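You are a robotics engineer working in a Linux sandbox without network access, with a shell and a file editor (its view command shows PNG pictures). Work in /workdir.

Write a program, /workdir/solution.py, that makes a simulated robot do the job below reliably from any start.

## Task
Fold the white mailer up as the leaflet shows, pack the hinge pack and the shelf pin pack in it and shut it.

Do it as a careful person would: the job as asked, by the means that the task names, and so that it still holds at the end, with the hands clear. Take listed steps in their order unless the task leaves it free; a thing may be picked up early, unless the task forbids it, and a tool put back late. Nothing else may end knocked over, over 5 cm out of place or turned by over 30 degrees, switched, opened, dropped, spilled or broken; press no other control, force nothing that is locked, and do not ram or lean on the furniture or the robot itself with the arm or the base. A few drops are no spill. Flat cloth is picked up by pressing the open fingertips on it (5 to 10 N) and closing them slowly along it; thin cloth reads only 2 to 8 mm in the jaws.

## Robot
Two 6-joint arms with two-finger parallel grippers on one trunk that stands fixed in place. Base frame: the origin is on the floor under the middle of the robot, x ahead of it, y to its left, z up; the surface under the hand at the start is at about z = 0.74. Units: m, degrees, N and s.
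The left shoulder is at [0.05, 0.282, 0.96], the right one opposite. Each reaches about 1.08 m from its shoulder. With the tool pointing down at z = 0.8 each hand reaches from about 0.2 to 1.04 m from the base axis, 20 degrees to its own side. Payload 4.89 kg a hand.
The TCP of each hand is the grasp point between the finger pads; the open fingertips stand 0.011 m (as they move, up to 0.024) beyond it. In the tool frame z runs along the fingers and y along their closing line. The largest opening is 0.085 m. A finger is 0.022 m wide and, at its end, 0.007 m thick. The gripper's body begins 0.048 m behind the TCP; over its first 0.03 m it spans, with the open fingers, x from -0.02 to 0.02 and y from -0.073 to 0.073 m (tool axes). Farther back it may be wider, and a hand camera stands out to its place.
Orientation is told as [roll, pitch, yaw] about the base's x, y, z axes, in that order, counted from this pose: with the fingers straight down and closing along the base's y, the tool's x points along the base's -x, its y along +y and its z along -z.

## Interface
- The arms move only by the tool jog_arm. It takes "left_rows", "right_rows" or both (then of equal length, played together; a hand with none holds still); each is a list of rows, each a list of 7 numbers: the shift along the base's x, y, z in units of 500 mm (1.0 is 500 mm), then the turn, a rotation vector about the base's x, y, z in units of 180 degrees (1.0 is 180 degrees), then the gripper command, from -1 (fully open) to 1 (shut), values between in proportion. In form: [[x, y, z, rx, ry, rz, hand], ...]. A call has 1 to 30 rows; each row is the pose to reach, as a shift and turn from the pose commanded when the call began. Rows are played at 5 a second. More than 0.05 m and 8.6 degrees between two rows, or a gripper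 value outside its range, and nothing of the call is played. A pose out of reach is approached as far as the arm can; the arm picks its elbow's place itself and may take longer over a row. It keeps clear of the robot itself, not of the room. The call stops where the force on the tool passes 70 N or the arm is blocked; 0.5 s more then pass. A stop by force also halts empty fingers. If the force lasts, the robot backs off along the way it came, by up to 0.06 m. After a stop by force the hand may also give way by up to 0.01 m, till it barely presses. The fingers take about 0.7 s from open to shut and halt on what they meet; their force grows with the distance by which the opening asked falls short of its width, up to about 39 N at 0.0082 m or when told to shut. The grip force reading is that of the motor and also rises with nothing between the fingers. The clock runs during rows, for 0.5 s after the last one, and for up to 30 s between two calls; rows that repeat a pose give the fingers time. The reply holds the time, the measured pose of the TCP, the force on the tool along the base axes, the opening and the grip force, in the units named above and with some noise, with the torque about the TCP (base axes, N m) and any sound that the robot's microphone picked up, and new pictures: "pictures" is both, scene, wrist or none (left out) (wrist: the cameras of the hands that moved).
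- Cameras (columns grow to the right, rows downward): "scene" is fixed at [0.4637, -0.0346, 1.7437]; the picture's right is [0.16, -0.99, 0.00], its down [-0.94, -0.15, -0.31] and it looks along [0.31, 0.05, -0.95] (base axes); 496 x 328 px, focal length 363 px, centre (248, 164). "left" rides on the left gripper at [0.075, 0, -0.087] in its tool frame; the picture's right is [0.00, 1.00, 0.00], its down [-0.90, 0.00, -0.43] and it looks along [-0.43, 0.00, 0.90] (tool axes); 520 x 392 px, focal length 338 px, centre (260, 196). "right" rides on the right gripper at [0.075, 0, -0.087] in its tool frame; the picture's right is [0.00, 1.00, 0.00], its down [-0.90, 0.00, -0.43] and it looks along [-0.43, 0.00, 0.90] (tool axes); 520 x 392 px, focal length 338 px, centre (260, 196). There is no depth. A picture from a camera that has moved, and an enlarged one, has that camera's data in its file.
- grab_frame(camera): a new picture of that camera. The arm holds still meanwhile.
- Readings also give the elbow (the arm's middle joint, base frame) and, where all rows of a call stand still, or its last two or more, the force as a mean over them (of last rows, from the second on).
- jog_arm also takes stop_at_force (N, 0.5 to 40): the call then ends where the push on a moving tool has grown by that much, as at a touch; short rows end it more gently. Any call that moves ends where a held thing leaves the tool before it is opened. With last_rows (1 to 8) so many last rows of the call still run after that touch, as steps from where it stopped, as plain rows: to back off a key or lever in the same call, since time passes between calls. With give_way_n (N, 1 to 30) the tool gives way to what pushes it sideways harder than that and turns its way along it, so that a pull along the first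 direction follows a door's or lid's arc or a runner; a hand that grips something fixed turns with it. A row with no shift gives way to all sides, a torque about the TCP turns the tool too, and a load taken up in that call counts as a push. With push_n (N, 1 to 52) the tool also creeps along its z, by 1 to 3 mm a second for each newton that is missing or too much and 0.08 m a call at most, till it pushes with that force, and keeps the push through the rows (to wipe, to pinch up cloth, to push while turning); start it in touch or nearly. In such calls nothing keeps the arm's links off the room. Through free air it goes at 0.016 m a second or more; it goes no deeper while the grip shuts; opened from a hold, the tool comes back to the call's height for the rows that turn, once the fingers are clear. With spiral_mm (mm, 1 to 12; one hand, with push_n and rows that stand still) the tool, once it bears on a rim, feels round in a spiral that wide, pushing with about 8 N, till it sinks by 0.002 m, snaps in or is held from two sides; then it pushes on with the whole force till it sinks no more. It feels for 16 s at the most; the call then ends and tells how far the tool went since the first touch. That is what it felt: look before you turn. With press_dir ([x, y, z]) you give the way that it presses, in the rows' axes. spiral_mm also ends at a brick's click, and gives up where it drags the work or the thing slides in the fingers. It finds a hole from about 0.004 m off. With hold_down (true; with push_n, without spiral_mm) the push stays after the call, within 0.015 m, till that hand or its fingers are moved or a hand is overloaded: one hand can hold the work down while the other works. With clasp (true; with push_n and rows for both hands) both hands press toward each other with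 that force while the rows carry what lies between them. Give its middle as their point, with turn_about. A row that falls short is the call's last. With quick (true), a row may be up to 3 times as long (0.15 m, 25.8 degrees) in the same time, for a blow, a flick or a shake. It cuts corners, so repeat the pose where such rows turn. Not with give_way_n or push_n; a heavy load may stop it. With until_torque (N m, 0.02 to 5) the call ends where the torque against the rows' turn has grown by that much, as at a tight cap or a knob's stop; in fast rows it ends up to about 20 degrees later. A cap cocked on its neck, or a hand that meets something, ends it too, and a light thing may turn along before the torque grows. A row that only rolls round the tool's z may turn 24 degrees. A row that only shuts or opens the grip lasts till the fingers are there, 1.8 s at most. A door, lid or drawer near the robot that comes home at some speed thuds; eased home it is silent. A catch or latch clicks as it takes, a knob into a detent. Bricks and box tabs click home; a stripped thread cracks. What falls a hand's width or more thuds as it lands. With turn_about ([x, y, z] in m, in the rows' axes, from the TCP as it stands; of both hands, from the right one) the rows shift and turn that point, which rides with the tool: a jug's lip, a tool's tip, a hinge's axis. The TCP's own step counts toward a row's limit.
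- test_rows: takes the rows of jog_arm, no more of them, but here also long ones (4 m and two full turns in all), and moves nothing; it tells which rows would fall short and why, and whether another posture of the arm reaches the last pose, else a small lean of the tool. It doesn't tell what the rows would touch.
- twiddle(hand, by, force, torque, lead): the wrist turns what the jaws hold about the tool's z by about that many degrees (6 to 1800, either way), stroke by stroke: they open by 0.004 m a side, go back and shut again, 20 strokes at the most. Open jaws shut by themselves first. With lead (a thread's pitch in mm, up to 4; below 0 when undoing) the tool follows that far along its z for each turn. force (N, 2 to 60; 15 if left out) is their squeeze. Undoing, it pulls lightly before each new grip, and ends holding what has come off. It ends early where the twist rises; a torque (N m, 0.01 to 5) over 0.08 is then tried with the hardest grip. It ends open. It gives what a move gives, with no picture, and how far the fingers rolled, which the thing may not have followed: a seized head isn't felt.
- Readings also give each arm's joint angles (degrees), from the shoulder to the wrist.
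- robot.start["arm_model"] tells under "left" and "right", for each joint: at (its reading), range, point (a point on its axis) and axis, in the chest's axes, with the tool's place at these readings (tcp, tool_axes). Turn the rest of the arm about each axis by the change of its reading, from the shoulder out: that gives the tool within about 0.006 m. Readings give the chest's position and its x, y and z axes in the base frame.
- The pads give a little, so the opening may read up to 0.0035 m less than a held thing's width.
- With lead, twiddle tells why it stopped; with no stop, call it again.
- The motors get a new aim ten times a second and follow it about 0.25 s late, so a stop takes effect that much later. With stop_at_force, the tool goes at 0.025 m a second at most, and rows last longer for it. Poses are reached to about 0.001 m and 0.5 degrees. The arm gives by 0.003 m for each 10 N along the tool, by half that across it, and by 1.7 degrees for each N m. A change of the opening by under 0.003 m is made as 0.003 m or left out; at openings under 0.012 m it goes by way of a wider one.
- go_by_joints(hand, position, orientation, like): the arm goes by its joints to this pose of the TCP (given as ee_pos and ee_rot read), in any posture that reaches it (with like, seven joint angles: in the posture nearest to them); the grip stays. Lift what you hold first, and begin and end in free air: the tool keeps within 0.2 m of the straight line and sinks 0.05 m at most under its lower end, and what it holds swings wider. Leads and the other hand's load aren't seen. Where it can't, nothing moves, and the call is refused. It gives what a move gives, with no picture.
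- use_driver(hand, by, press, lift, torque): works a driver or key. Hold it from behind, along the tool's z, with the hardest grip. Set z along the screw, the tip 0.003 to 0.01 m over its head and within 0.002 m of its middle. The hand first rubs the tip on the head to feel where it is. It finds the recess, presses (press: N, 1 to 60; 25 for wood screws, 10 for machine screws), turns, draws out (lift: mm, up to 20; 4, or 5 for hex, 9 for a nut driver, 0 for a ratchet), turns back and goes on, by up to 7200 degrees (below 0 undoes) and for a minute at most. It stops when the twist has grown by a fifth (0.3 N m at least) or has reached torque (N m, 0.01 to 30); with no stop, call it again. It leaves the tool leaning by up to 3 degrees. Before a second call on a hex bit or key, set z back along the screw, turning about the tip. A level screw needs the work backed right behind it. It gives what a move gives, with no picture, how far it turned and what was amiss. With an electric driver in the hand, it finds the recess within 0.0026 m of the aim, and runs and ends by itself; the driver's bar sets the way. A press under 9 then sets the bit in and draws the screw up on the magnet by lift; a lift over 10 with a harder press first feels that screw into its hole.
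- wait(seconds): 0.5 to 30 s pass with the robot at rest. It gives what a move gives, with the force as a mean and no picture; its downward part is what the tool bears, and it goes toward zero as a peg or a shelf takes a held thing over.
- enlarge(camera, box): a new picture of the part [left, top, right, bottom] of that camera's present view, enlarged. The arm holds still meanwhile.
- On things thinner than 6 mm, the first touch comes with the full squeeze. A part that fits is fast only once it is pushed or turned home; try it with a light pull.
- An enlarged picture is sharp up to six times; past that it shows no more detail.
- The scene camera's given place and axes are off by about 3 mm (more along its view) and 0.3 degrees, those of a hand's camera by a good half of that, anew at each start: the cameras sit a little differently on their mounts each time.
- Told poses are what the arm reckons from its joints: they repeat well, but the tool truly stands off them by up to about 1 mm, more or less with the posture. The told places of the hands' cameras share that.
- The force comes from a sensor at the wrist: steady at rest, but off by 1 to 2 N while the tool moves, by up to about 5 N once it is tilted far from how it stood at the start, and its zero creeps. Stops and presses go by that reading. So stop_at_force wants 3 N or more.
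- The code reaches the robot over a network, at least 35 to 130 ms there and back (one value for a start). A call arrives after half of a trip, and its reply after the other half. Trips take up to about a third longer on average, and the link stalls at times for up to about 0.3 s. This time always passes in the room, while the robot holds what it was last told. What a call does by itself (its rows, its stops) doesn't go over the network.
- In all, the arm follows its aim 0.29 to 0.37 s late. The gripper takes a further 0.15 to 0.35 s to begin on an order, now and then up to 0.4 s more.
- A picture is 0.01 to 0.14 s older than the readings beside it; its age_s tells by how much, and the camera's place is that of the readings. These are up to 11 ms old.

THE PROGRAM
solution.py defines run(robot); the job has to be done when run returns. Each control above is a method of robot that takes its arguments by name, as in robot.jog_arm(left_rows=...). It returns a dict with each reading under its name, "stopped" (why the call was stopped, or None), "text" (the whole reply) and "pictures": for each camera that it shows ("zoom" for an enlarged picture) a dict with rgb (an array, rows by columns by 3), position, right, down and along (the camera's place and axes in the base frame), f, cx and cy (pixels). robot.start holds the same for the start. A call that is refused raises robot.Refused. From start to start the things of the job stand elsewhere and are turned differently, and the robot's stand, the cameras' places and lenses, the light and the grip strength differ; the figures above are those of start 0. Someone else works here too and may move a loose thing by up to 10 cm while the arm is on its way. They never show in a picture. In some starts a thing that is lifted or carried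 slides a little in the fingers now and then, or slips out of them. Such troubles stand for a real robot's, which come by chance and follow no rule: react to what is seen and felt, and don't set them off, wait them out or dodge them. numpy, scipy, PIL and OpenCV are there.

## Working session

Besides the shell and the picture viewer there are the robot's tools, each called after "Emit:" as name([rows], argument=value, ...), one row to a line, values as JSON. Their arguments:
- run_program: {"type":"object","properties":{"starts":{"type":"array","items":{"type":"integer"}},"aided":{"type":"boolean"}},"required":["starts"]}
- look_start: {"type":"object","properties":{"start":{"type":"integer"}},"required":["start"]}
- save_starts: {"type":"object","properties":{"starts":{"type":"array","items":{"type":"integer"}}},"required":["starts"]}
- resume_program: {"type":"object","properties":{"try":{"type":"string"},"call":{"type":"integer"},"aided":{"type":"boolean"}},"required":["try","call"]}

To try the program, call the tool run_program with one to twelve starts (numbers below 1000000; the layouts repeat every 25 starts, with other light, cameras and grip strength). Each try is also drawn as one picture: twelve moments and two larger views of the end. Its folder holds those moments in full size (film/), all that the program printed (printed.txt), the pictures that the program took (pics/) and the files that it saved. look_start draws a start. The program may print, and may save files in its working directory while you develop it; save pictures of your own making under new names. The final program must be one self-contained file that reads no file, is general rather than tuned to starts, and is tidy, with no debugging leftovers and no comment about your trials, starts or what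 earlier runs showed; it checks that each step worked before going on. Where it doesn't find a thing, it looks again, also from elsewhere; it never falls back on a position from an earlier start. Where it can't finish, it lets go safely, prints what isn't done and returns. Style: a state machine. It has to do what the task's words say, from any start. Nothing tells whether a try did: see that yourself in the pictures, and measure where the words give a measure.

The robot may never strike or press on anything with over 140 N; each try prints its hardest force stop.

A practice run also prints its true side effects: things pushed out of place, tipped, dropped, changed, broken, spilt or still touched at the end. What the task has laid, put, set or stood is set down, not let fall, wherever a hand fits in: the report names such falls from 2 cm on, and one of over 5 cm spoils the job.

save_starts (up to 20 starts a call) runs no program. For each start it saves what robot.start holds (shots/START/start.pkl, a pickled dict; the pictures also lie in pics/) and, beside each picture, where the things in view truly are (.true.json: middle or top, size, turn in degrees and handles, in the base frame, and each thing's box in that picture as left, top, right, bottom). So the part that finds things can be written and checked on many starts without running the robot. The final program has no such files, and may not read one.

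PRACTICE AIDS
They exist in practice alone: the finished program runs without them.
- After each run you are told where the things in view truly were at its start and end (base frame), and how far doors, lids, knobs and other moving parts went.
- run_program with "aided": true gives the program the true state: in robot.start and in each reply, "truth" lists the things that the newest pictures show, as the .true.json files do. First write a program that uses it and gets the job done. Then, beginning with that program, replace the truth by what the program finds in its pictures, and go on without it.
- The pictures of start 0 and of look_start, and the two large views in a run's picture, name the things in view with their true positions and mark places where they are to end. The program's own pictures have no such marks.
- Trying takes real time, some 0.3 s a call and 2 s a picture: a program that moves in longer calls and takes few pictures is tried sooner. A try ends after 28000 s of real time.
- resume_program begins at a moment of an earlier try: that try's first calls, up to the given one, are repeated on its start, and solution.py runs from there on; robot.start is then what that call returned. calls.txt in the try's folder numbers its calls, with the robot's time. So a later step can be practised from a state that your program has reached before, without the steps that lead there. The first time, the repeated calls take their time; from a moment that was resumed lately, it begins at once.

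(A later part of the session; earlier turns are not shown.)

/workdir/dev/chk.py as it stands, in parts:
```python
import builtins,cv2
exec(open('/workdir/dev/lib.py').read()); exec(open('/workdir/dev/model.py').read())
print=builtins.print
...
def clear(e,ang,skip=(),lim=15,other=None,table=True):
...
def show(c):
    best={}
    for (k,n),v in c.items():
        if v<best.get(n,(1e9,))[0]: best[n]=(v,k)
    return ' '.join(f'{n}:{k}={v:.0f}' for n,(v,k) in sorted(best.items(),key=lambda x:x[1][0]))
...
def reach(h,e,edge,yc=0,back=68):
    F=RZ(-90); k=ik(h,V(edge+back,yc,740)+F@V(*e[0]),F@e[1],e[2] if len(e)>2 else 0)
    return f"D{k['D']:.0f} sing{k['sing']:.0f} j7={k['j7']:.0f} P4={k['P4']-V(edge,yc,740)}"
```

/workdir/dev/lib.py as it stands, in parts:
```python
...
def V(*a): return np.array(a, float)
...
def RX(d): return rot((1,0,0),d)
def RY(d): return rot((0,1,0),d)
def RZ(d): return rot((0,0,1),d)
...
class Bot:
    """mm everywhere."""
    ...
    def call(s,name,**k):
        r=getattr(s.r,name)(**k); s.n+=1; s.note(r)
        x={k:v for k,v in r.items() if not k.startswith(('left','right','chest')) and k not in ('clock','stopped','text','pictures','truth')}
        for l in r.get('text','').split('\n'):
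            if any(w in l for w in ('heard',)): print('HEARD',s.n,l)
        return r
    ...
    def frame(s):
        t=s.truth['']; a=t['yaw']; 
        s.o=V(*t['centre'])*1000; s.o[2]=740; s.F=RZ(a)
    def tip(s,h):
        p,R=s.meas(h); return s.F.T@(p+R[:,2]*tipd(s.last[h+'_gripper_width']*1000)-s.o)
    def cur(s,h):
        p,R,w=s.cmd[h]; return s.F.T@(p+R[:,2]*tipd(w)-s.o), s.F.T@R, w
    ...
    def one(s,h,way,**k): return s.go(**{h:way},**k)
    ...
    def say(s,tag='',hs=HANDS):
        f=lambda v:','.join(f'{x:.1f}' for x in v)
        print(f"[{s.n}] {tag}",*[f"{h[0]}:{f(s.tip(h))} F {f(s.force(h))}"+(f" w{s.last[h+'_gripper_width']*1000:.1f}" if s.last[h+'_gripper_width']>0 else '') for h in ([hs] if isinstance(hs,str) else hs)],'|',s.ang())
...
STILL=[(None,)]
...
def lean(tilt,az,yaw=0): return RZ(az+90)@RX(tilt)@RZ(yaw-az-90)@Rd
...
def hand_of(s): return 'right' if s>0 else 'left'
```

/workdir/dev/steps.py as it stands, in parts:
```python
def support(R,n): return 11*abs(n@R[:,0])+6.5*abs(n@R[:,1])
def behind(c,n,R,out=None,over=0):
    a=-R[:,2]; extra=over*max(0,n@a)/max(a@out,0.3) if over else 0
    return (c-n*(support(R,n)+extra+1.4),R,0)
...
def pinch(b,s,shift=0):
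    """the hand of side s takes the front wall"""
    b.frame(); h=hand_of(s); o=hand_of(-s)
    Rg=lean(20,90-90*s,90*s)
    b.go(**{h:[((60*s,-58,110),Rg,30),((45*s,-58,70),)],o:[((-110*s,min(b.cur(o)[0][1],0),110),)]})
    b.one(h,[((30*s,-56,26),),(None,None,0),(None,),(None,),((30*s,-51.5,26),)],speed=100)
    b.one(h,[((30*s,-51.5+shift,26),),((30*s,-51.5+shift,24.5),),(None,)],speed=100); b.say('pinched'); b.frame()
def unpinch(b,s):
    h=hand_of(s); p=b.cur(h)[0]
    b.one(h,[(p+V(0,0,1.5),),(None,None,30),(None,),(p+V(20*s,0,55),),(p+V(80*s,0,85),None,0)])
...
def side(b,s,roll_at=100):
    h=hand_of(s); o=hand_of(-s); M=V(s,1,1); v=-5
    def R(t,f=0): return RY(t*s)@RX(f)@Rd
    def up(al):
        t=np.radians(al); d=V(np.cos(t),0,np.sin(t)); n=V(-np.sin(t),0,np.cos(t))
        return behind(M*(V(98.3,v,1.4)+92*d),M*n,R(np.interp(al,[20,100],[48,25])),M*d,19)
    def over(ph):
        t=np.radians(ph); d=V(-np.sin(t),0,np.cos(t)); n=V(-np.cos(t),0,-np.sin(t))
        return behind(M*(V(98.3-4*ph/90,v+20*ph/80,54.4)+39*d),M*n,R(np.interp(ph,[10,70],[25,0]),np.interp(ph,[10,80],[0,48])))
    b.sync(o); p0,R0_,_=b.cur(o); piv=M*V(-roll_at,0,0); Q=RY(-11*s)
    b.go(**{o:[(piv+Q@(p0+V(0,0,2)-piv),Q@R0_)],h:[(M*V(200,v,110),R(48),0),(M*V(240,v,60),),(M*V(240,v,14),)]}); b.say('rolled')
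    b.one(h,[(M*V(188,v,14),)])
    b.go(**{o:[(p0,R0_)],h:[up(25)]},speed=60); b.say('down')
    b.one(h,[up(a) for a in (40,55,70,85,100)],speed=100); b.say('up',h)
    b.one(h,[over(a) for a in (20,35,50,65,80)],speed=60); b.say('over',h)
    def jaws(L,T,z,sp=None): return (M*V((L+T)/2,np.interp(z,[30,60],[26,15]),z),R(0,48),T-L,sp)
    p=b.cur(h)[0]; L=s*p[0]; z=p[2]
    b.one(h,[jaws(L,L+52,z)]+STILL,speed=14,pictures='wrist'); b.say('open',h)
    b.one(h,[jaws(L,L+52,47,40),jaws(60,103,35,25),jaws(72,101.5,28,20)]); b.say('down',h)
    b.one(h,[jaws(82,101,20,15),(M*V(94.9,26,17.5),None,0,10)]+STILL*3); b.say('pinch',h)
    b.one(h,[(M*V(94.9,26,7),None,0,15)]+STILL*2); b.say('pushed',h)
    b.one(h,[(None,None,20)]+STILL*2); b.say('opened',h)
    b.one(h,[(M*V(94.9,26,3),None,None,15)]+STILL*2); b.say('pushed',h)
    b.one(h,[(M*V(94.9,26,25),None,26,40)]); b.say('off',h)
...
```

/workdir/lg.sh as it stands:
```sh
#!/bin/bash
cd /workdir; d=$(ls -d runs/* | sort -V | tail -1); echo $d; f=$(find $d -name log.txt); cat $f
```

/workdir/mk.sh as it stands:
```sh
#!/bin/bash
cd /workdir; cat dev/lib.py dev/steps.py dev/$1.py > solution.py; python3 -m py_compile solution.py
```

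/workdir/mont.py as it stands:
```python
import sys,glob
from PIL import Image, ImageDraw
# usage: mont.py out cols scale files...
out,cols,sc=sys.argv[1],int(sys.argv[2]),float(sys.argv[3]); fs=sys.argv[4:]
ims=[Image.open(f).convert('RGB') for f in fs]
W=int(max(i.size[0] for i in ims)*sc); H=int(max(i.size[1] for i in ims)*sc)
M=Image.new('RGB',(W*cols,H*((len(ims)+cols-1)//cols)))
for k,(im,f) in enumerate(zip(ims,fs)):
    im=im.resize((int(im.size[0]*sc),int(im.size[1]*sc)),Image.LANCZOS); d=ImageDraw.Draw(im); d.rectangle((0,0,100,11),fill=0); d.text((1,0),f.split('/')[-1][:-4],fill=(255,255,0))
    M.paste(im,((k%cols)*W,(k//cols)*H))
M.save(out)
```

```bash
cd /workdir && python3 - <<'E'
s=open('dev/steps.py').read()
s=s.replace("[jaws(L,L+52,47,40),jaws(60,103,35,25),jaws(72,101.5,28,20)]","[jaws(L,L+52,47,40),jaws(60,103,33,25),jaws(64,102,22,25)]")
s=s.replace("[jaws(82,101,20,15),(M*V(94.9,26,17.5),None,0,10)]","[jaws(84,101,24,15),(M*V(94.9,26,26),None,0,10)]")
s=s.replace("[(M*V(94.9,26,7),None,0,15)]","[(M*V(94.9,26,3),None,0,20)]")
s+='''
LH=V(0,51.5,54.2)
def wing_pose(s,g,dl):
    t=np.radians(g); R=RY(50*s)@RX(np.interp(g,[90,165],[0,12]))@Rd; W=RX(dl)
    d=W@V(s*np.cos(t),-np.sin(t),0); m=W@V(s*np.sin(t),np.cos(t),0)
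    return behind(LH+W@V(87.1*s,0,52)+33*d,-m,R)
def wing(b,s):
    h=hand_of(s); b.frame()
    P=lambda g: wing_pose(s,g,10*np.cos(np.radians(g))*np.clip(g/20,0,1))
    p,R,_=P(-15)
    b.one(h,[((175*s,0,115),R,0),((175*s,p[1],p[2]),),(p,)])
    for gs in ((0,15,30,45),(60,75,90,105),(120,135,150,165)):
        b.one(h,[P(g) for g in gs],speed=100,pictures='wrist' if gs[0]==0 else 'none'); b.say(f'wing {gs[-1]}',h)
    b.call('wait',seconds=5); b.say('held',h)
    b.one(h,[P(g) for g in (145,125,105,85)]+[(P(85)[0]+V(50*s,0,5),)],speed=100); b.say('wing done',h)
def top_press(b,s):
    h=hand_of(s); b.frame(); R=RY(15*s)@RZ(90*s)@Rd
    b.one(h,[((130*s,-12,95),R,50),((103.6*s,-12,64),)])
    b.one(h,STILL*6,push_n=20,hold_down=True,press_dir=[0,0,-1]); b.say('top held')
def tuck_pose(lam,beta,r=24,u=-35,out=20):
    W=RX(lam); T=RX(lam+beta)
    return (LH+W@V(u,0,99.8)+T@V(0,0,r),T@RY(-out)@RZ(-90)@Rd)
def tuck(b):
    h='left'; lam=b.truth['lid']['now']+b.truth['back wall']['now']-90
    p,R=tuck_pose(lam,0)
    b.one(h,[((-150,0,230),R,40),(p-R[:,2]*55,),(p,None,None,100),(None,None,0)]+STILL*3,pictures='wrist'); b.say('tuck gripped')
    for be in ((15,30,45,60),(75,90,105,115)):
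        b.one(h,[tuck_pose(lam-12*x/115,x) for x in be],speed=100); b.say(f'tuck {be[-1]}')
    b.call('wait',seconds=2)
    b.one(h,[tuck_pose(lam,x) for x in (95,80,66)]+[(None,None,30),(None,)],speed=100); b.say('tuck free')
    p,R,_=b.cur(h); b.one(h,[(p-R[:,2]*45,)])
def vee(lam,a,front=None,w=None,u=0):
    """rear fingertip on the lid a mm from the corner; front fingertip on the tuck bent by `front`"""
    R=RZ(-90)@Rd; W=RX(lam); q=LH+W@V(u,1.4,99.8-a)
    if front is not None:
        T=RX(lam+front); c=LH+W@V(u,0,99.8)+T@V(0,1.4,0); d=T@V(0,0,1); w=q[1]-(c+d*(q[2]-c[2])/d[2])[1]
    return (q-V(0,w/2,0),R,w)
def shut(b):
    h='left'; u=10
    p,R,w=vee(-10,25,w=72,u=u)
    b.one(h,[((-20,-20,225),R,w),((u,p[1],215),),(p,None,None,100)]); b.say('behind',h)
    b.one(h,[vee(l,25,w=72,u=u) for l in (0,10,20,30)],speed=80,pictures='both'); b.say('30')
    b.one(h,[vee(l,25,w=72,u=u) for l in (40,50)],speed=80); b.say('50')
    b.one(h,[vee(50,28,80,u=u)+(15,),vee(50,34,95,u=u)+(15,),vee(50,40,110,u=u)+(15,)]+STILL,pictures='both'); b.say('bent')
    for l,a,f in ((56,46,110),(62,52,109),(68,56,107)):
        e=vee(l,a,f,u=u); print(e[0],e[2]); b.one(h,[e]+STILL,speed=15); b.say(f'{l}')
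    for l in (75,82,88,92):
        b.one(h,[vee(l,50,w=70,u=u)]+STILL,speed=25); b.say(f'{l}')
    b.one(h,[(b.cur(h)[0]+V(0,0,25),)]+STILL*3,speed=25,pictures='both'); b.say('lifted')
'''
open('dev/steps.py','w').write(s)
E
cat > dev/e19.py <<'E'
def run(robot):
    b=Bot(robot); b.frame()
    b.one('right',[(None,None,26),(None,),((95,-5,90),),((150,-20,120),None,0)])
    pinch(b,-1); wing(b,1); unpinch(b,-1); pinch(b,1); wing(b,-1); unpinch(b,1)
    top_press(b,1); tuck(b); shut(b)
E
./mk.sh e19; tail -1 runs/034_start5/calls.txt; cat > /tmp/c.py <<'E'
exec(open('/workdir/dev/chk.py').read()); exec(open('/workdir/dev/steps.py').read())
A=dict(fw=90,bw=90,lfe=90,rfe=90,lbe=90,rbe=90,low=90,row=90,lwt=90,rwt=90,liw=90,riw=90)
for g in (0,45,90,135,165):
    dl=10*np.cos(np.radians(g)); e=wing_pose(1,g,dl)
    print('wing',g,show(clear(e,{**A,'rlw':g,'lid':dl},skip=('rlw',),other=((-30,-51.5,25),lean(20,180,-90),3))),reach('right',e,700,back=100))
A.update(rlw=90,llw=90); H=((103.6,-12,58),RY(15)@RZ(90)@Rd,50)
for be in (0,60,115):
    l=-12*be/115; e=tuck_pose(l,be)+(3,)
    print('tuck',be,show(clear(e,{**A,'lid':l,'tf':be},skip=('tf',),other=H)),reach('left',e,700,back=100))
for l,a,f,w in ((0,25,None,72),(30,25,None,72),(50,25,None,72),(50,28,80,0),(50,40,110,0),(62,52,109,0),(68,56,107,0),(90,50,None,70)):
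    e=vee(l,a,f,w,10); an={**A,'lid':l,'tf':f or (65 if l<60 else 90)}
    print('vee',l,e[0],round(e[2]),show(clear(e,an,other=H)),'| holder',show(clear(H,an)),reach('left',e,700,back=100))
E
python3 /tmp/c.py
```

```text
93 222.6 s jog_arm
wing 0 rlw:link+=14 other:hand=165 D693 sing40 j7=4 P4=[  55.9 -319.2  284.2]
wing 45 other:hand=156 D668 sing40 j7=4 P4=[  30.7 -317.8  280.4]
wing 90 other:hand=129 D660 sing40 j7=1 P4=[  18.8 -295.2  278.7]
wing 135 other:hand=110 D640 sing41 j7=-10 P4=[  -3.5 -275.3  258. ]
wing 165 lid:pad-=7 rlw:link+=13 other:hand=100 D639 sing42 j7=-17 P4=[  -7.4 -261.2  240.7]
tuck 0 tf:link+=7 other:hand=131 D761 sing70 j7=-78 P4=[ 54.  145.5 421. ]
tuck 60 tf:link+=7 other:hand=128 D582 sing82 j7=-81 P4=[-112.6  140.5  233. ]
tuck 115 tf:link+=7 lid:pad-=14 other:hand=127 D666 sing86 j7=-94 P4=[-74.5 120.2  -7.3]
vee 0 [ 10.   16.9 129. ] 72 lid:pad+=0 tf:pad+=1 other:hand=64 | holder row:pad+=3 rwt:pad-=4 riw:pad+=6 rlw:link-=7 rfe:pad+=8 fw:pad+=9 rbe:pad-=12 D779 sing90 j7=-69 P4=[ 23.7  25.4 386.6]
vee 30 [ 10.  -20.7 119.7] 72 lid:pad+=0 tf:pad-=10 other:hand=59 | holder row:pad+=3 rwt:pad-=4 rlw:pad-=4 riw:pad+=6 lid:link-=7 rfe:pad+=8 fw:pad+=9 rbe:pad-=12 D744 sing90 j7=-68 P4=[-13.3  26.9 377.3]
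vee 50 [ 10.  -40.9 103.4] 72 lid:pad+=0 tf:pad-=9 other:hand=57 | holder row:pad+=3 rwt:pad-=4 rlw:pad-=4 riw:pad+=6 rfe:pad+=8 lid:pad-=8 fw:pad+=9 rbe:pad-=12 tf:link+=13 D724 sing90 j7=-68 P4=[-33.2  27.7 360.9]
vee 50 [ 10.  -25.  101.4] 45 lid:pad+=0 tf:pad-=0 other:hand=55 | holder row:pad+=3 rwt:pad-=4 rlw:pad-=4 riw:pad+=6 rfe:pad+=8 lid:pad-=8 fw:pad+=9 rbe:pad-=12 tf:link+=13 D738 sing90 j7=-68 P4=[-17.5  27.1 365.1]
vee 50 [ 10.  -14.4  93.7] 42 lid:pad+=0 tf:pad-=0 other:hand=55 | holder row:pad+=3 rwt:pad-=4 rlw:pad-=4 riw:pad+=6 rfe:pad+=8 lid:pad-=8 fw:pad+=9 rbe:pad-=12 tf:link+=14 D746 sing90 j7=-68 P4=[ -7.1  26.6 357.8]
vee 62 [ 10.  -15.9  77.9] 52 lid:pad+=0 tf:pad-=0 other:hand=49 | holder row:pad+=3 rwt:pad-=4 rlw:pad+=4 riw:pad+=6 lid:pad-=7 rfe:pad+=8 fw:pad+=9 rbe:pad-=12 tf:link+=13 D742 sing90 j7=-68 P4=[ -8.6  26.7 340.4]
vee 68 [ 10.  -16.4  71.9] 56 lid:pad+=0 tf:pad-=0 other:hand=47 | holder row:pad+=3 rwt:pad-=4 rlw:pad-=4 lid:pad-=6 riw:pad+=6 rfe:pad+=8 fw:pad+=9 tf:pad+=11 rbe:pad-=12 D740 sing90 j7=-68 P4=[ -9.1  26.7 333.6]
vee 90 [ 10.  -33.3  55.6] 70 lid:pad+=0 other:hand=49 | holder row:pad+=3 rwt:pad-=4 riw:pad+=6 lid:pad+=7 rfe:pad+=8 rlw:pad+=8 fw:pad+=9 rbe:pad-=12 tf:pad+=13 D723 sing90 j7=-68 P4=[-25.7  27.4 313.8]
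```

Emit:
resume_program(try="runs/034_start5", call=93, aided=true)

```text
start 5: the program ran to its end; ended at 324 s after 40 calls; force stops 0; side effects: mailer lid is still touched; mailer flap is still touched; mailer right side is still touched; mailer front is still touched; picture: runs/035_start5/film.png
truly, at the start (base frame, m): white mailer middle [0.695, -0.064, 0.741], turned -121.0 degrees; hinge pack middle [0.735, 0.212, 0.749], turned -102.0 degrees; white mailer inside top [0.699, -0.066, 0.743], turned -121.0 degrees; shelf pin pack middle [0.933, -0.343, 0.749], turned 149.0 degrees; white mailer right lid wing middle [0.774, -0.235, 0.741], turned to 0.0 degrees (shut 90.0, open 0.0); white mailer right back ear middle [0.701, -0.204, 0.741], turned to 0.0 degrees (shut 90.0, open 0.0); white mailer right inner wall middle [0.601, -0.221, 0.741], turned to 0.0 degrees (shut 90.0, open 0.0); white mailer right wall top middle [0.615, -0.197, 0.741], turned to 0.0 degrees (shut 90.0, open 0.0); white mailer left front ear middle [0.69, 0.076, 0.741], turned to -0.0 degrees (shut 90.0, open 0.0); white mailer right outer wall middle [0.631, -0.171, 0.741], turned to -0.0 degrees (shut 90.0, open 0.0); white mailer front wall middle [0.629, -0.024, 0.741], turned to 0.0 degrees (shut 90.0, open 0.0); white mailer lid middle [0.828, -0.144, 0.741], turned to -0.0 degrees (shut 90.0, open 0.0); white mailer right front ear middle [0.569, -0.125, 0.741], turned to -0.0 degrees (shut 90.0, open 0.0); white mailer left outer wall middle [0.76, 0.043, 0.741], turned to -0.0 degrees (shut 90.0, open 0.0); white mailer back wall middle [0.762, -0.104, 0.741], turned to -0.0 degrees (shut 90.0, open 0.0); white mailer tuck flap middle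 [0.89, -0.181, 0.741], turned to -0.0 degrees (shut 90.0, open 0.0)
truly, at the end (base frame, m): white mailer middle [0.61, 0.004, 0.758], turned -84.0 degrees; hinge pack middle [0.737, 0.234, 0.749], turned -109.0 degrees; shelf pin pack middle [0.933, -0.343, 0.749], turned 149.0 degrees; white mailer right wall top middle [0.638, -0.089, 0.808], turned to 92.0 degrees (shut 90.0, open 0.0); white mailer right outer wall middle [0.63, -0.093, 0.784], turned to 89.5 degrees (shut 90.0, open 0.0); white mailer lid middle [0.661, 0.009, 0.837], turned to 41.6 degrees (shut 90.0, open 0.0); white mailer right lid wing middle [0.653, -0.078, 0.832], turned to 93.0 degrees (shut 90.0, open 0.0); white mailer tuck flap middle [0.623, 0.005, 0.879], turned to 84.7 degrees (shut 90.0, open 0.0); white mailer front wall middle [0.57, -0.001, 0.8], turned to 90.3 degrees (shut 90.0, open 0.0); white mailer back wall middle [0.668, 0.01, 0.766], turned to 87.3 degrees (shut 90.0, open 0.0); white mailer left inner wall middle [0.608, 0.095, 0.784], turned to 85.4 degrees (shut 90.0, open 0.0)
truly, parts that move: white mailer right lid wing turns from 90 (shut) to 0 (open) degrees: 0 at the start, -0.4 to 163 on the way, 93 at the end; white mailer right back ear turns from 90 (shut) to 0 (open) degrees: 0 at the start, 0 to 90.5 on the way, 89.4 at the end; white mailer right inner wall turns from 90 (shut) to 0 (open) degrees: 0 at the start, 0 to 102.4 on the way, 87.2 at the end; white mailer right wall top turns from 90 (shut) to 0 (open) degrees: 0 at the start, 0 to 98.5 on the way, 92 at the end; white mailer left front ear turns from 90 (shut) to 0 (open) degrees: -0 at the start, -0 to 90.6 on the way, 89.4 at the end; white mailer right outer wall turns from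 90 (shut) to 0 (open) degrees: -0 at the start, -0 to 90.5 on the way, 89.5 at the end; white mailer front wall turns from 90 (shut) to 0 (open) degrees: 0 at the start, 0 to 92 on the way, 90.3 at the end; white mailer lid turns from 90 (shut) to 0 (open) degrees: -0 at the start, -4.5 to 41.6 on the way, 41.6 at the end
```

```bash
cd /workdir && ./lg.sh | sed -E 's/ [lr](be|fe|ow|wt|iw)=[0-9]+//g'
```

```text
runs/035_start5
[4] pinched l:-30.3,-51.5,26.1 F -2.1,-1.3,4.2 w3.0 r:109.9,-19.7,109.4 F -0.7,-1.8,1.9 | bw=91 fw=90 @0,0,2 y-93
[6] wing 45 r:118.5,30.0,103.6 F 0.8,5.0,0.3 | bw=92 fw=91 lid=10 rlw=30 @1,-1,3 y-94 tilt 2
[7] wing 105 r:87.7,20.1,107.0 F 5.0,3.2,-1.7 | bw=91 fw=91 lid=4 rlw=94 @-1,1,4 y-93 tilt 2
[8] wing 165 r:57.9,40.3,108.2 F 1.5,-0.9,0.4 | fw=90 lid=-4 rlw=163 tf=-1 @-2,1,1 y-92
[9] held r:58.0,40.6,108.1 F 1.2,-0.5,0.0 | fw=90 lid=-4 rlw=163 tf=-1 @-2,1,1 y-92
[10] wing done r:146.0,17.7,110.3 F -0.5,2.4,-0.8 | bw=89 fw=90 lid=-2 rlw=95 @0,0,2 y-93
[14] pinched l:-110.1,-51.5,109.6 F -1.0,-1.4,0.8 r:29.6,-51.6,25.6 F -0.9,-0.1,4.8 w3.0 | bw=89 fw=90 lid=-1 rlw=95 @0,0,2 y-93
[16] wing 45 l:-119.4,30.3,104.3 F -2.2,1.1,0.0 | bw=92 fw=91 llw=28 rlw=95 @-1,-1,3 y-92 tilt 2
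[17] wing 105 l:-88.0,20.2,107.4 F -6.7,0.0,-0.1 | bw=91 fw=91 llw=94 rlw=95 @1,1,4 y-93 tilt 2
[18] wing 165 l:-59.1,40.2,108.9 F -4.2,-3.0,0.0 | fw=90 llw=161 lid=-4 tf=-1 @2,1,1 y-94
[19] held l:-58.3,40.5,109.1 F -3.1,-3.0,0.1 | fw=90 llw=164 lid=-4 tf=-1 @1,1,1 y-94
[20] wing done l:-146.0,17.8,111.0 F -1.5,-2.0,-0.3 | bw=89 fw=90 llw=96 rlw=95 @0,0,2 y-93
[23] top held l:-147.0,17.6,111.2 F -1.4,-2.0,-0.3 r:103.4,-11.6,53.9 F -0.3,-1.9,19.5 w52.2 | fw=90 llw=96 lid=-1 rlw=93 @0,0,2 y-93
[24] tuck gripped l:-34.9,55.8,177.7 F -0.3,-0.7,1.0 w3.0 r:103.4,-11.6,53.9 F -0.0,-1.5,19.3 w52.2 | bw=89 fw=90 llw=96 lid=-1 rlw=93 tf=-1 @0,0,2 y-93
[25] tuck 60 l:-34.5,45.2,169.6 F -1.9,-3.1,0.6 w3.3 r:103.6,-11.3,53.9 F -0.3,-0.6,19.2 w52.2 | bw=88 fw=90 llw=96 lid=-2 rlw=93 tf=55 @-0,1,2 y-93 tilt 1
STOP 26 stopped in row 8 (left hand): the arm was blocked (forearm on something outside); the commanded pose is now the measured one
[26] tuck 115 l:-34.0,47.5,154.9 F -3.6,-2.4,-1.3 w3.3 r:104.1,-10.6,53.8 F 0.2,1.9,2.0 w50.0 | fw=90 llw=96 lid=-4 rlw=93 tf=97 @-1,5,3 y-94 tilt 1
[28] tuck free l:-35.7,35.8,164.0 F -2.2,-1.0,-1.6 w30.0 r:104.2,-10.2,53.8 F 0.0,1.2,3.0 w50.0 | bw=90 fw=90 llw=96 rlw=93 tf=53 @1,4,1 y-93
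[30] behind l:9.7,31.5,126.8 F -0.3,-0.1,0.8 w71.8 | bw=90 fw=90 llw=96 rlw=93 tf=53 @-0,4,1 y-94
[31] 30 l:8.7,-18.3,120.3 F -3.0,2.3,2.3 w72.5 r:103.4,-11.1,54.2 F 0.3,-0.6,3.7 w50.3 | bw=92 fw=90 llw=96 lid=14 rlw=93 tf=53 @-8,-20,3 y-81 tilt 1
[32] 50 l:10.2,-37.7,108.7 F 2.3,3.9,8.9 w74.4 r:103.4,-11.1,53.4 F -0.7,0.8,1.7 w50.3 | bw=92 fw=90 llw=95 lid=16 rlw=93 tf=52 @-7,-43,1 y-77
[33] bent l:8.7,-10.4,107.9 F -7.3,-0.1,22.1 w57.7 r:103.3,-11.0,53.3 F -0.7,1.1,0.2 w50.0 | bw=90 fw=90 llw=95 lid=-3 rlw=93 tf=78 @-5,-51,2 y-82
[ 10.  -15.6  85.4] 46.485506980351154
[34] 56 l:8.8,-11.2,101.5 F -5.7,1.1,23.9 w62.9 r:103.3,-11.0,53.2 F -0.4,0.9,-0.5 w50.0 | bw=90 fw=90 llw=95 lid=-3 rlw=93 tf=86 @-5,-51,2 y-82
[ 10.  -15.9  77.9] 51.658766485651135
[35] 62 l:9.8,-11.3,94.1 F -4.6,1.4,25.5 w68.8 r:103.3,-11.0,53.1 F -0.6,0.9,-0.5 w50.0 | bw=90 fw=90 llw=95 lid=-2 rlw=93 tf=97 @-5,-51,2 y-82
[ 10.  -16.4  71.9] 55.57386204382626
[36] 68 l:10.2,-11.7,90.4 F -4.5,0.9,28.9 w70.3 r:103.3,-11.1,53.2 F -0.7,0.9,-0.3 w50.0 | bw=90 fw=90 llw=95 lid=-1 rlw=93 tf=102 @-5,-51,2 y-83
[37] 75 l:11.8,-28.0,85.1 F 1.5,-2.3,31.9 w71.0 r:103.1,-11.0,55.7 F -0.3,0.5,4.2 w50.7 | bw=86 fw=90 llw=95 lid=24 rlw=93 tf=92 @-5,-50,6 y-83 tilt 5
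(left the tool) 38
[39] 82 l:11.4,-24.7,81.8 F -0.1,7.4,36.6 w75.1 r:103.5,-11.2,53.4 F 0.1,1.3,0.6 w50.0 | bw=89 fw=90 llw=95 lid=38 rlw=93 tf=86 @-6,-48,18 y-83 tilt 19
SHORT 40 3  , 1.3159]
left joints allow a turn about the tool's z of: [100.0, -240.0]
chest position: [-0.0008, -0.0, 0.9599]
chest axes: [[1.0, 0.0, 0.0008], [0.0, 1.0, 0.0], [-0.0008, 0.0, 1.0]]
stops so far: 1
[40]  l:11.3,-23.8,80.4 F -2.6,8.1,42.6 w75.5 r:103.5,-11.4,53.3 F 0.4,0.5,0.0 w50.0 | bw=87 fw=90 llw=95 lid=42 rlw=93 tf=85 @-7,-48,18 y-84 tilt 20
```

```bash
cd /workdir && python3 - <<'E'
s=open('dev/steps.py').read()
s=s.replace("""    for be in ((15,30,45,60),(75,90,105,115)):
        b.one(h,[tuck_pose(lam-12*x/115,x) for x in be],speed=100); b.say(f'tuck {be[-1]}')
    b.call('wait',seconds=2)
    b.one(h,[tuck_pose(lam,x) for x in (95,80,66)]+[(None,None,30),(None,)],speed=100); b.say('tuck free')""","""    for be in (((0,15),(0,30),(-3,45),(-8,60)),((-15,75),(-22,90),(-30,105),(-38,118))):
        b.one(h,[tuck_pose(*x) for x in be],speed=100); b.say(f'tuck {be[-1]}')
    b.call('wait',seconds=3)
    b.one(h,[tuck_pose(*x) for x in ((-25,100),(-10,85),(5,72),(12,66),(5,66))]+[(None,None,30),(None,)],speed=100); b.say('tuck free')""")
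s=s.replace("u=-35,out=20","u=-40,out=22")
s=s.replace("""    b.one(h,STILL*6,push_n=20,hold_down=True,press_dir=[0,0,-1]); b.say('top held')""","""    b.one(h,[((103.6*s,-12,43),)]+STILL,speed=25); b.say('top held')""")
open('dev/steps.py','w').write(s)
E
cat > dev/e19.py <<'E'
def run(robot):
    b=Bot(robot); b.call('grab_frame',camera='scene'); b.frame()
    tuck(b); unpinch(b,1)
    top_press(b,1); shut(b)
E
./mk.sh e19
```

```text
(no output)
```

Emit:
resume_program(try="runs/035_start5", call=113, aided=true)

```text
start 5: the program ran to its end; ended at 327 s after 22 calls; force stops 0; side effects: mailer flap is still touched; mailer right side is still touched; mailer right roll is still touched; picture: runs/036_start5/film.png
truly, at the start (base frame, m): white mailer middle [0.695, -0.064, 0.741], turned -121.0 degrees; hinge pack middle [0.735, 0.212, 0.749], turned -102.0 degrees; white mailer inside top [0.699, -0.066, 0.743], turned -121.0 degrees; shelf pin pack middle [0.933, -0.343, 0.749], turned 149.0 degrees; white mailer right lid wing middle [0.774, -0.235, 0.741], turned to 0.0 degrees (shut 90.0, open 0.0); white mailer right back ear middle [0.701, -0.204, 0.741], turned to 0.0 degrees (shut 90.0, open 0.0); white mailer right inner wall middle [0.601, -0.221, 0.741], turned to 0.0 degrees (shut 90.0, open 0.0); white mailer right wall top middle [0.615, -0.197, 0.741], turned to 0.0 degrees (shut 90.0, open 0.0); white mailer left front ear middle [0.69, 0.076, 0.741], turned to -0.0 degrees (shut 90.0, open 0.0); white mailer right outer wall middle [0.631, -0.171, 0.741], turned to -0.0 degrees (shut 90.0, open 0.0); white mailer front wall middle [0.629, -0.024, 0.741], turned to 0.0 degrees (shut 90.0, open 0.0);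 white mailer lid middle [0.828, -0.144, 0.741], turned to -0.0 degrees (shut 90.0, open 0.0); white mailer right front ear middle [0.569, -0.125, 0.741], turned to -0.0 degrees (shut 90.0, open 0.0); white mailer left outer wall middle [0.76, 0.043, 0.741], turned to -0.0 degrees (shut 90.0, open 0.0); white mailer back wall middle [0.762, -0.104, 0.741], turned to -0.0 degrees (shut 90.0, open 0.0); white mailer tuck flap middle [0.89, -0.181, 0.741], turned to -0.0 degrees (shut 90.0, open 0.0)
truly, at the end (base frame, m): hinge pack middle [0.737, 0.234, 0.749], turned -109.0 degrees; shelf pin pack middle [0.933, -0.343, 0.749], turned 149.0 degrees; white mailer right wall top middle [0.654, -0.1, 0.794], turned to 92.7 degrees (shut 90.0, open 0.0); white mailer right lid wing middle [0.65, -0.092, 0.798], turned to 92.8 degrees (shut 90.0, open 0.0); white mailer tuck flap middle [0.595, -0.005, 0.822], turned to 58.3 degrees (shut 90.0, open 0.0); white mailer lid middle [0.66, -0.006, 0.815], turned to 64.3 degrees (shut 90.0, open 0.0); white mailer right outer wall middle [0.654, -0.104, 0.768], turned to 90.5 degrees (shut 90.0, open 0.0); white mailer front wall middle [0.604, -0.005, 0.768], turned to 90.0 degrees (shut 90.0, open 0.0); white mailer back wall middle [0.706, -0.006, 0.768], turned to 91.4 degrees (shut 90.0, open 0.0)
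truly, parts that move: white mailer right lid wing turns from 90 (shut) to 0 (open) degrees: 0 at the start, -0.3 to 163 on the way, 92.8 at the end; white mailer right back ear turns from 90 (shut) to 0 (open) degrees: 0 at the start, 0 to 89.5 on the way, 89.5 at the end; white mailer right inner wall turns from 90 (shut) to 0 (open) degrees: 0 at the start, 0 to 86.5 on the way, 86.5 at the end; white mailer right wall top turns from 90 (shut) to 0 (open) degrees: 0 at the start, 0 to 94.5 on the way, 92.7 at the end; white mailer left front ear turns from 90 (shut) to 0 (open) degrees: -0 at the start, -0 to 89.5 on the way, 89.4 at the end; white mailer right outer wall turns from 90 (shut) to 0 (open) degrees: -0 at the start, -0 to 90.5 on the way, 90.5 at the end; white mailer front wall turns from 90 (shut) to 0 (open) degrees: 0 at the start, 0 to 91.4 on the way, 90 at the end; white mailer lid turns from 90 (shut) to 0 (open) degrees: -0 at the start, -29.1 to 84.2 on the way, 64.3 at the end
```

```bash
cd /workdir && ./lg.sh | sed -E 's/ [lr](be|fe|ow|wt|iw)=[0-9]+//g'
```

```text
runs/036_start5
[2] tuck gripped l:-39.9,57.0,177.2 F -0.8,-0.7,0.8 w3.0 r:29.8,-51.3,25.2 F 0.1,1.0,4.2 w3.0 | bw=89 fw=90 llw=96 lid=-2 rlw=95 @0,0,2 y-93
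[3] tuck (-8, 60) l:-40.2,45.1,168.4 F -2.0,-4.2,-0.2 w3.3 r:29.3,-50.7,25.2 F -1.4,2.7,3.9 w3.0 | bw=88 fw=90 llw=96 lid=-3 rlw=95 tf=56 @-0,1,1 y-93
[4] tuck (-38, 118) l:-40.1,88.2,141.8 F -1.4,-1.2,5.2 w3.0 r:29.4,-50.3,25.2 F -2.5,4.0,3.1 w3.0 | bw=85 fw=90 llw=96 lid=-28 rlw=95 tf=114 @-0,1,1 y-93
[6] tuck free l:-40.8,20.4,161.2 F -3.0,-0.8,-2.0 w30.0 r:30.0,-51.4,25.2 F -1.2,0.7,3.2 w3.0 | bw=91 fw=90 llw=96 rlw=95 tf=64 @0,0,1 y-93
[10] top held l:-58.2,-19.6,174.9 F -1.2,-0.6,-0.9 w30.0 r:103.5,-11.0,53.7 F -0.1,-2.8,25.5 w52.5 | bw=91 fw=90 llw=96 lid=-1 rlw=93 tf=63 @0,0,2 y-93
[11] behind l:9.7,29.5,128.3 F -0.6,-0.0,0.8 w72.5 | bw=91 fw=90 llw=96 lid=-1 rlw=93 tf=63 @0,0,2 y-93
[12] 30 l:9.5,-19.7,121.0 F -1.6,2.8,1.9 w73.3 r:103.8,-11.1,53.5 F 1.0,-2.4,25.1 w52.2 | fw=90 lid=24 rlw=93 tf=53 @-1,-3,2 y-91
[13] 50 l:9.9,-41.0,104.9 F -0.6,2.8,2.6 w73.3 r:103.6,-11.2,53.5 F 0.2,-2.3,25.3 w52.2 | fw=90 lid=44 rlw=93 tf=53 @-1,-3,1 y-91
[14] bent l:9.4,-12.6,112.6 F -7.2,-7.3,29.9 w59.6 r:103.4,-11.5,53.5 F -0.1,-1.7,23.9 w52.2 | fw=90 lid=37 rlw=93 tf=81 @-1,-3,1 y-91
[ 10.  -15.6  85.4] 46.485506980351154
[15] 56 l:9.4,-13.1,106.2 F -7.3,-5.8,34.0 w61.1 r:103.4,-11.5,53.5 F -0.1,-1.6,23.7 w52.2 | fw=90 lid=39 rlw=93 tf=85 @0,-3,1 y-91
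[ 10.  -15.9  77.9] 51.658766485651135
[16] 62 l:9.9,-11.4,99.1 F -7.8,-2.7,35.3 w61.1 r:103.4,-11.4,53.5 F -0.4,-1.5,23.6 w52.2 | fw=90 lid=36 rlw=93 tf=96 @0,-3,1 y-91
[ 10.  -16.4  71.9] 55.57386204382626
[17] 68 l:10.0,-16.6,76.6 F -1.3,-0.9,8.2 w58.5 r:103.5,-11.0,53.4 F 0.1,-1.5,23.9 w52.2 | fw=90 lid=58 rlw=93 tf=109 @0,-3,1 y-91
[18] 75 l:9.8,-29.7,70.1 F -1.1,4.2,3.3 w70.3 r:103.5,-10.9,53.4 F -0.1,-2.0,24.6 w52.2 | fw=90 lid=68 rlw=93 tf=66 @0,-3,1 y-91
[19] 82 l:9.9,-31.7,64.8 F -0.9,1.9,3.1 w70.3 r:103.5,-10.9,53.3 F 0.1,-1.8,24.6 w52.2 | fw=90 lid=76 rlw=93 tf=64 @0,-3,1 y-91
[20] 88 l:9.9,-32.6,59.4 F -1.0,1.0,3.9 w70.3 r:103.6,-10.9,53.3 F -0.1,-1.7,24.8 w52.2 | fw=90 lid=83 rlw=93 tf=64 @0,-3,1 y-91
[21] 92 l:9.8,-32.6,58.3 F 0.1,1.2,7.5 w70.7 r:103.6,-10.9,53.3 F 0.2,-2.0,24.4 w52.2 | fw=90 lid=84 rlw=93 tf=58 @0,-3,1 y-91
[22] lifted l:9.7,-33.6,79.1 F -0.6,0.3,0.3 w69.6 r:103.6,-10.9,53.4 F -0.0,-1.9,24.6 w52.2 | bw=91 fw=90 lid=64 rlw=93 tf=58 @0,-3,1 y-91
```

```bash
cd /workdir && ls runs/036_start5/pics | grep png; python3 mont.py pics/a.png 3 1.1 $(ls runs/036_start5/pics/*_left.png | tail -3) $(ls runs/036_start5/pics/*_right.png | tail -3)
```

```text
152_scene.png
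153_left.png
164_left.png
164_scene.png
166_left.png
166_scene.png
174_left.png
174_scene.pngls: cannot access 'runs/036_start5/pics/*_right.png': No such file or directory
```

View /workdir/pics/a.png

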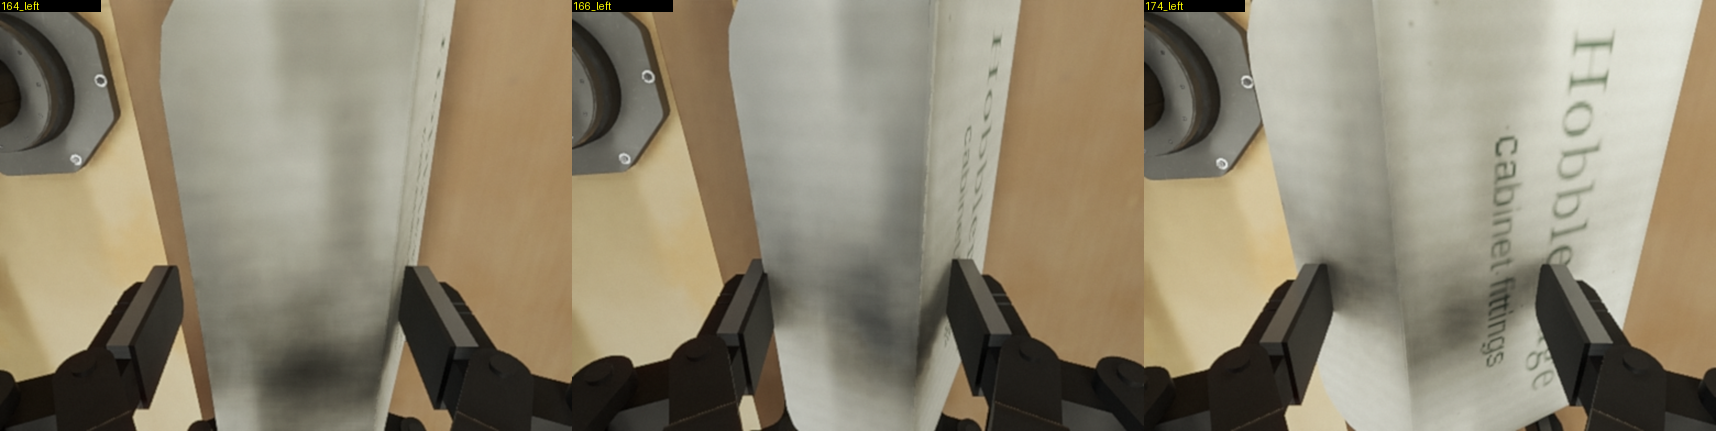

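```bash
cd /workdir && python3 - <<'E'
s=open('dev/steps.py').read()
s=s[:s.index('def vee(')]
s+='''
def vee(lam,beta,bb=30,tilt=0,wmax=46,u=0):
    R=RX(tilt)@RZ(-90)@Rd; y=RX(tilt)@V(0,1,0); W=RX(lam); T=RX(lam+beta)
    n=T@V(0,1,0); f=LH+W@V(u,0,99.8)+T@V(0,1.4,bb); f=f+V(0,0,1)*max(0,6.5*n@y)/max(n[2],.3)
    m=W@V(0,1,0); w=min(wmax,((LH-f)@m+1.4)/(y@m))
    return (f+y*w/2,R,w)
def on_lid(lam,a,w,tilt=0,u=0):
    return (LH+RX(lam)@V(u,1.4,99.8-a)-RX(tilt)@V(0,w/2,0),RX(tilt)@RZ(-90)@Rd,w)
def backstop(b):
    R=RX(-14)@RY(52)@Rd
    b.one('right',[((170,0,110),None,0),((170,100,90),R),((0,100,34),),((0,52.9+support(R,V(0,1,0))+0.5,34),None,None,60)]); b.say('backstop')
def shut(b):
    h='left'
    e=vee(-10,55)
    b.one(h,[((-30,-20,235),e[1],46),(e[0]+V(0,0,15),),e+(80,)],pictures='both'); b.say('above',h)
    for st in (((0,65),(10,72),(20,75)),((30,75),(40,75),(50,76))):
        b.one(h,[vee(*x) for x in st]+STILL,speed=60); b.say(f'{st[-1]}')
    for x in ((50,92,29,8),(50,111,28,16),(58,111,27,22),(64,110,25,25),(71,105,23,25)):
        e=vee(*x); b.one(h,[e]+STILL,speed=25); b.say(f'{x} {e[0]} {e[2]:.0f}')
    b.one(h,[on_lid(73,25,40)]+STILL,speed=25); b.say('in')
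    for l in (80,86,90,93):
        b.one(h,[on_lid(l,20,40)]+STILL,speed=25); b.say(f'{l}')
    b.one(h,[(b.cur(h)[0]+V(0,0,25),)]+STILL*3,speed=25,pictures='both'); b.say('lifted')
'''
open('dev/steps.py','w').write(s)
s=open('dev/lib.py').read()
s=s.replace("""        t=s.truth['']
        return ' '""","""        t=s.truth['']
        if '' not in s.seen and 'back wall' in s.seen: t=dict(t,centre=V(*s.truth['back wall']['centre'])-s.F@V(0,.0515,0),tilt='bw')
        elif '' not in s.seen and 'front wall' in s.seen: t=dict(t,centre=V(*s.truth['front wall']['centre'])+s.F@V(0,.0515,0),tilt='fw')
        elif '' not in s.seen: t=dict(t,tilt='stale')
        return ' '""")
open('dev/lib.py','w').write(s)
E
cat > dev/e19.py <<'E'
def run(robot):
    b=Bot(robot); b.o=V(658,-5,740); b.F=RZ(-93); b.truth.setdefault('',dict(centre=[.658,-.005,.742],yaw=-93,tilt=0))
    if '' in b.seen: b.frame()
    print(b.o)
    backstop(b); shut(b)
E
./mk.sh e19; cat > /tmp/c.py <<'E'
exec(open('/workdir/dev/chk.py').read()); exec(open('/workdir/dev/steps.py').read())
A=dict(fw=90,bw=90,lfe=90,rfe=90,lbe=90,rbe=90,low=90,row=90,lwt=90,rwt=90,liw=90,riw=90,rlw=93,llw=93)
R=RX(-14)@RY(52)@Rd; H=((0,52.9+support(R,V(0,1,0))+0.5,34),R,0)
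for x in ((0,65),(20,75),(50,76),(50,92,29,8),(50,111,28,16),(58,111,27,22),(64,110,25,25),(71,105,23,25)):
    e=vee(*x); an={**A,'lid':x[0],'tf':x[1]}
    print('vee',x,e[0],round(e[2]),show(clear(e,an,other=H)),'| holder',show(clear(H,an)),reach('left',e,700,back=100))
print(reach('right',H,700,back=100))
E
python3 /tmp/c.py; sed -n 118,124p runs/036_start5/calls.txt
```

```text
vee (0, 65) [  0.   38.9 171. ] 28 tf:pad-=0 other:hand=44 | holder lid:link+=0 rlw:body=0 row:link-=0 bw:link-=0 rbe:link-=2 riw:link-=5 rwt:palm=12 D805 sing90 j7=-70 P4=[ 45.   33.6 436.5]
vee (20, 75) [  0.    3.3 146.8] 32 lid:pad+=0 tf:pad-=0 other:hand=55 | holder lid:link-=0 row:link-=0 rlw:cam=0 tf:cam=0 bw:link-=0 rbe:link-=2 riw:link-=5 rwt:palm=12 D768 sing90 j7=-70 P4=[  9.9  34.9 412. ]
vee (50, 76) [  0.  -27.  101.8] 46 lid:pad+=0 tf:pad-=0 other:hand=48 | holder lid:link-=0 row:link-=0 bw:link-=0 rlw:cam=0 rbe:link-=2 riw:link-=5 rwt:palm=12 D732 sing90 j7=-69 P4=[-20.   36.1 365.3]
vee (50, 92, 29, 8) [  0.  -23.6  99.2] 41 lid:pad+=0 tf:pad-=0 other:hand=48 | holder lid:link-=0 row:link-=0 bw:link-=0 rlw:cam=0 rbe:link-=2 riw:link-=5 rwt:palm=12 D701 sing87 j7=-68 P4=[-52.   37.2 348. ]
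vee (50, 111, 28, 16) [  0.  -19.1  97. ] 34 lid:pad+=0 tf:pad-=0 other:hand=48 | holder lid:link-=0 row:link-=0 bw:link-=0 rlw:cam=0 rbe:link-=2 riw:link-=5 rwt:palm=12 D673 sing84 j7=-68 P4=[-80.9  37.7 326.3]
vee (58, 111, 27, 22) [  0.  -24.1  87.1] 34 lid:pad+=0 tf:pad-=0 other:hand=48 | holder lid:link-=0 row:link-=0 bw:link-=0 rbe:link-=2 riw:link-=5 rlw:cam=7 rwt:palm=12 D645 sing81 j7=-68 P4=[-108.9   38.   298.3]
vee (64, 110, 25, 25) [  0.  -27.4  80.1] 33 lid:pad+=0 tf:pad-=0 other:hand=49 | holder lid:link-=0 row:link-=0 bw:link-=0 rbe:link-=2 riw:link-=5 rlw:link-=12 rwt:palm=12 D632 sing80 j7=-68 P4=[-123.    38.   281.5]
vee (71, 105, 23, 25) [  0.  -30.2  71.1] 35 lid:pad+=0 tf:pad-=0 fw:pad-=7 other:hand=51 | holder lid:link-=0 row:link-=0 bw:link-=0 rbe:link-=2 riw:link-=5 rlw:link-=11 rwt:palm=12 D629 sing80 j7=-67 P4=[-125.7   38.2  272.3]
D762 sing37 j7=-8 P4=[ 106.5 -218.5  205.7]
118 292.0 s wait
119 295.7 s jog_arm
120 296.9 s jog_arm
121 300.0 s jog_arm
122 301.5 s jog_arm
123 304.1 s jog_arm
124 308.3 s jog_arm
```

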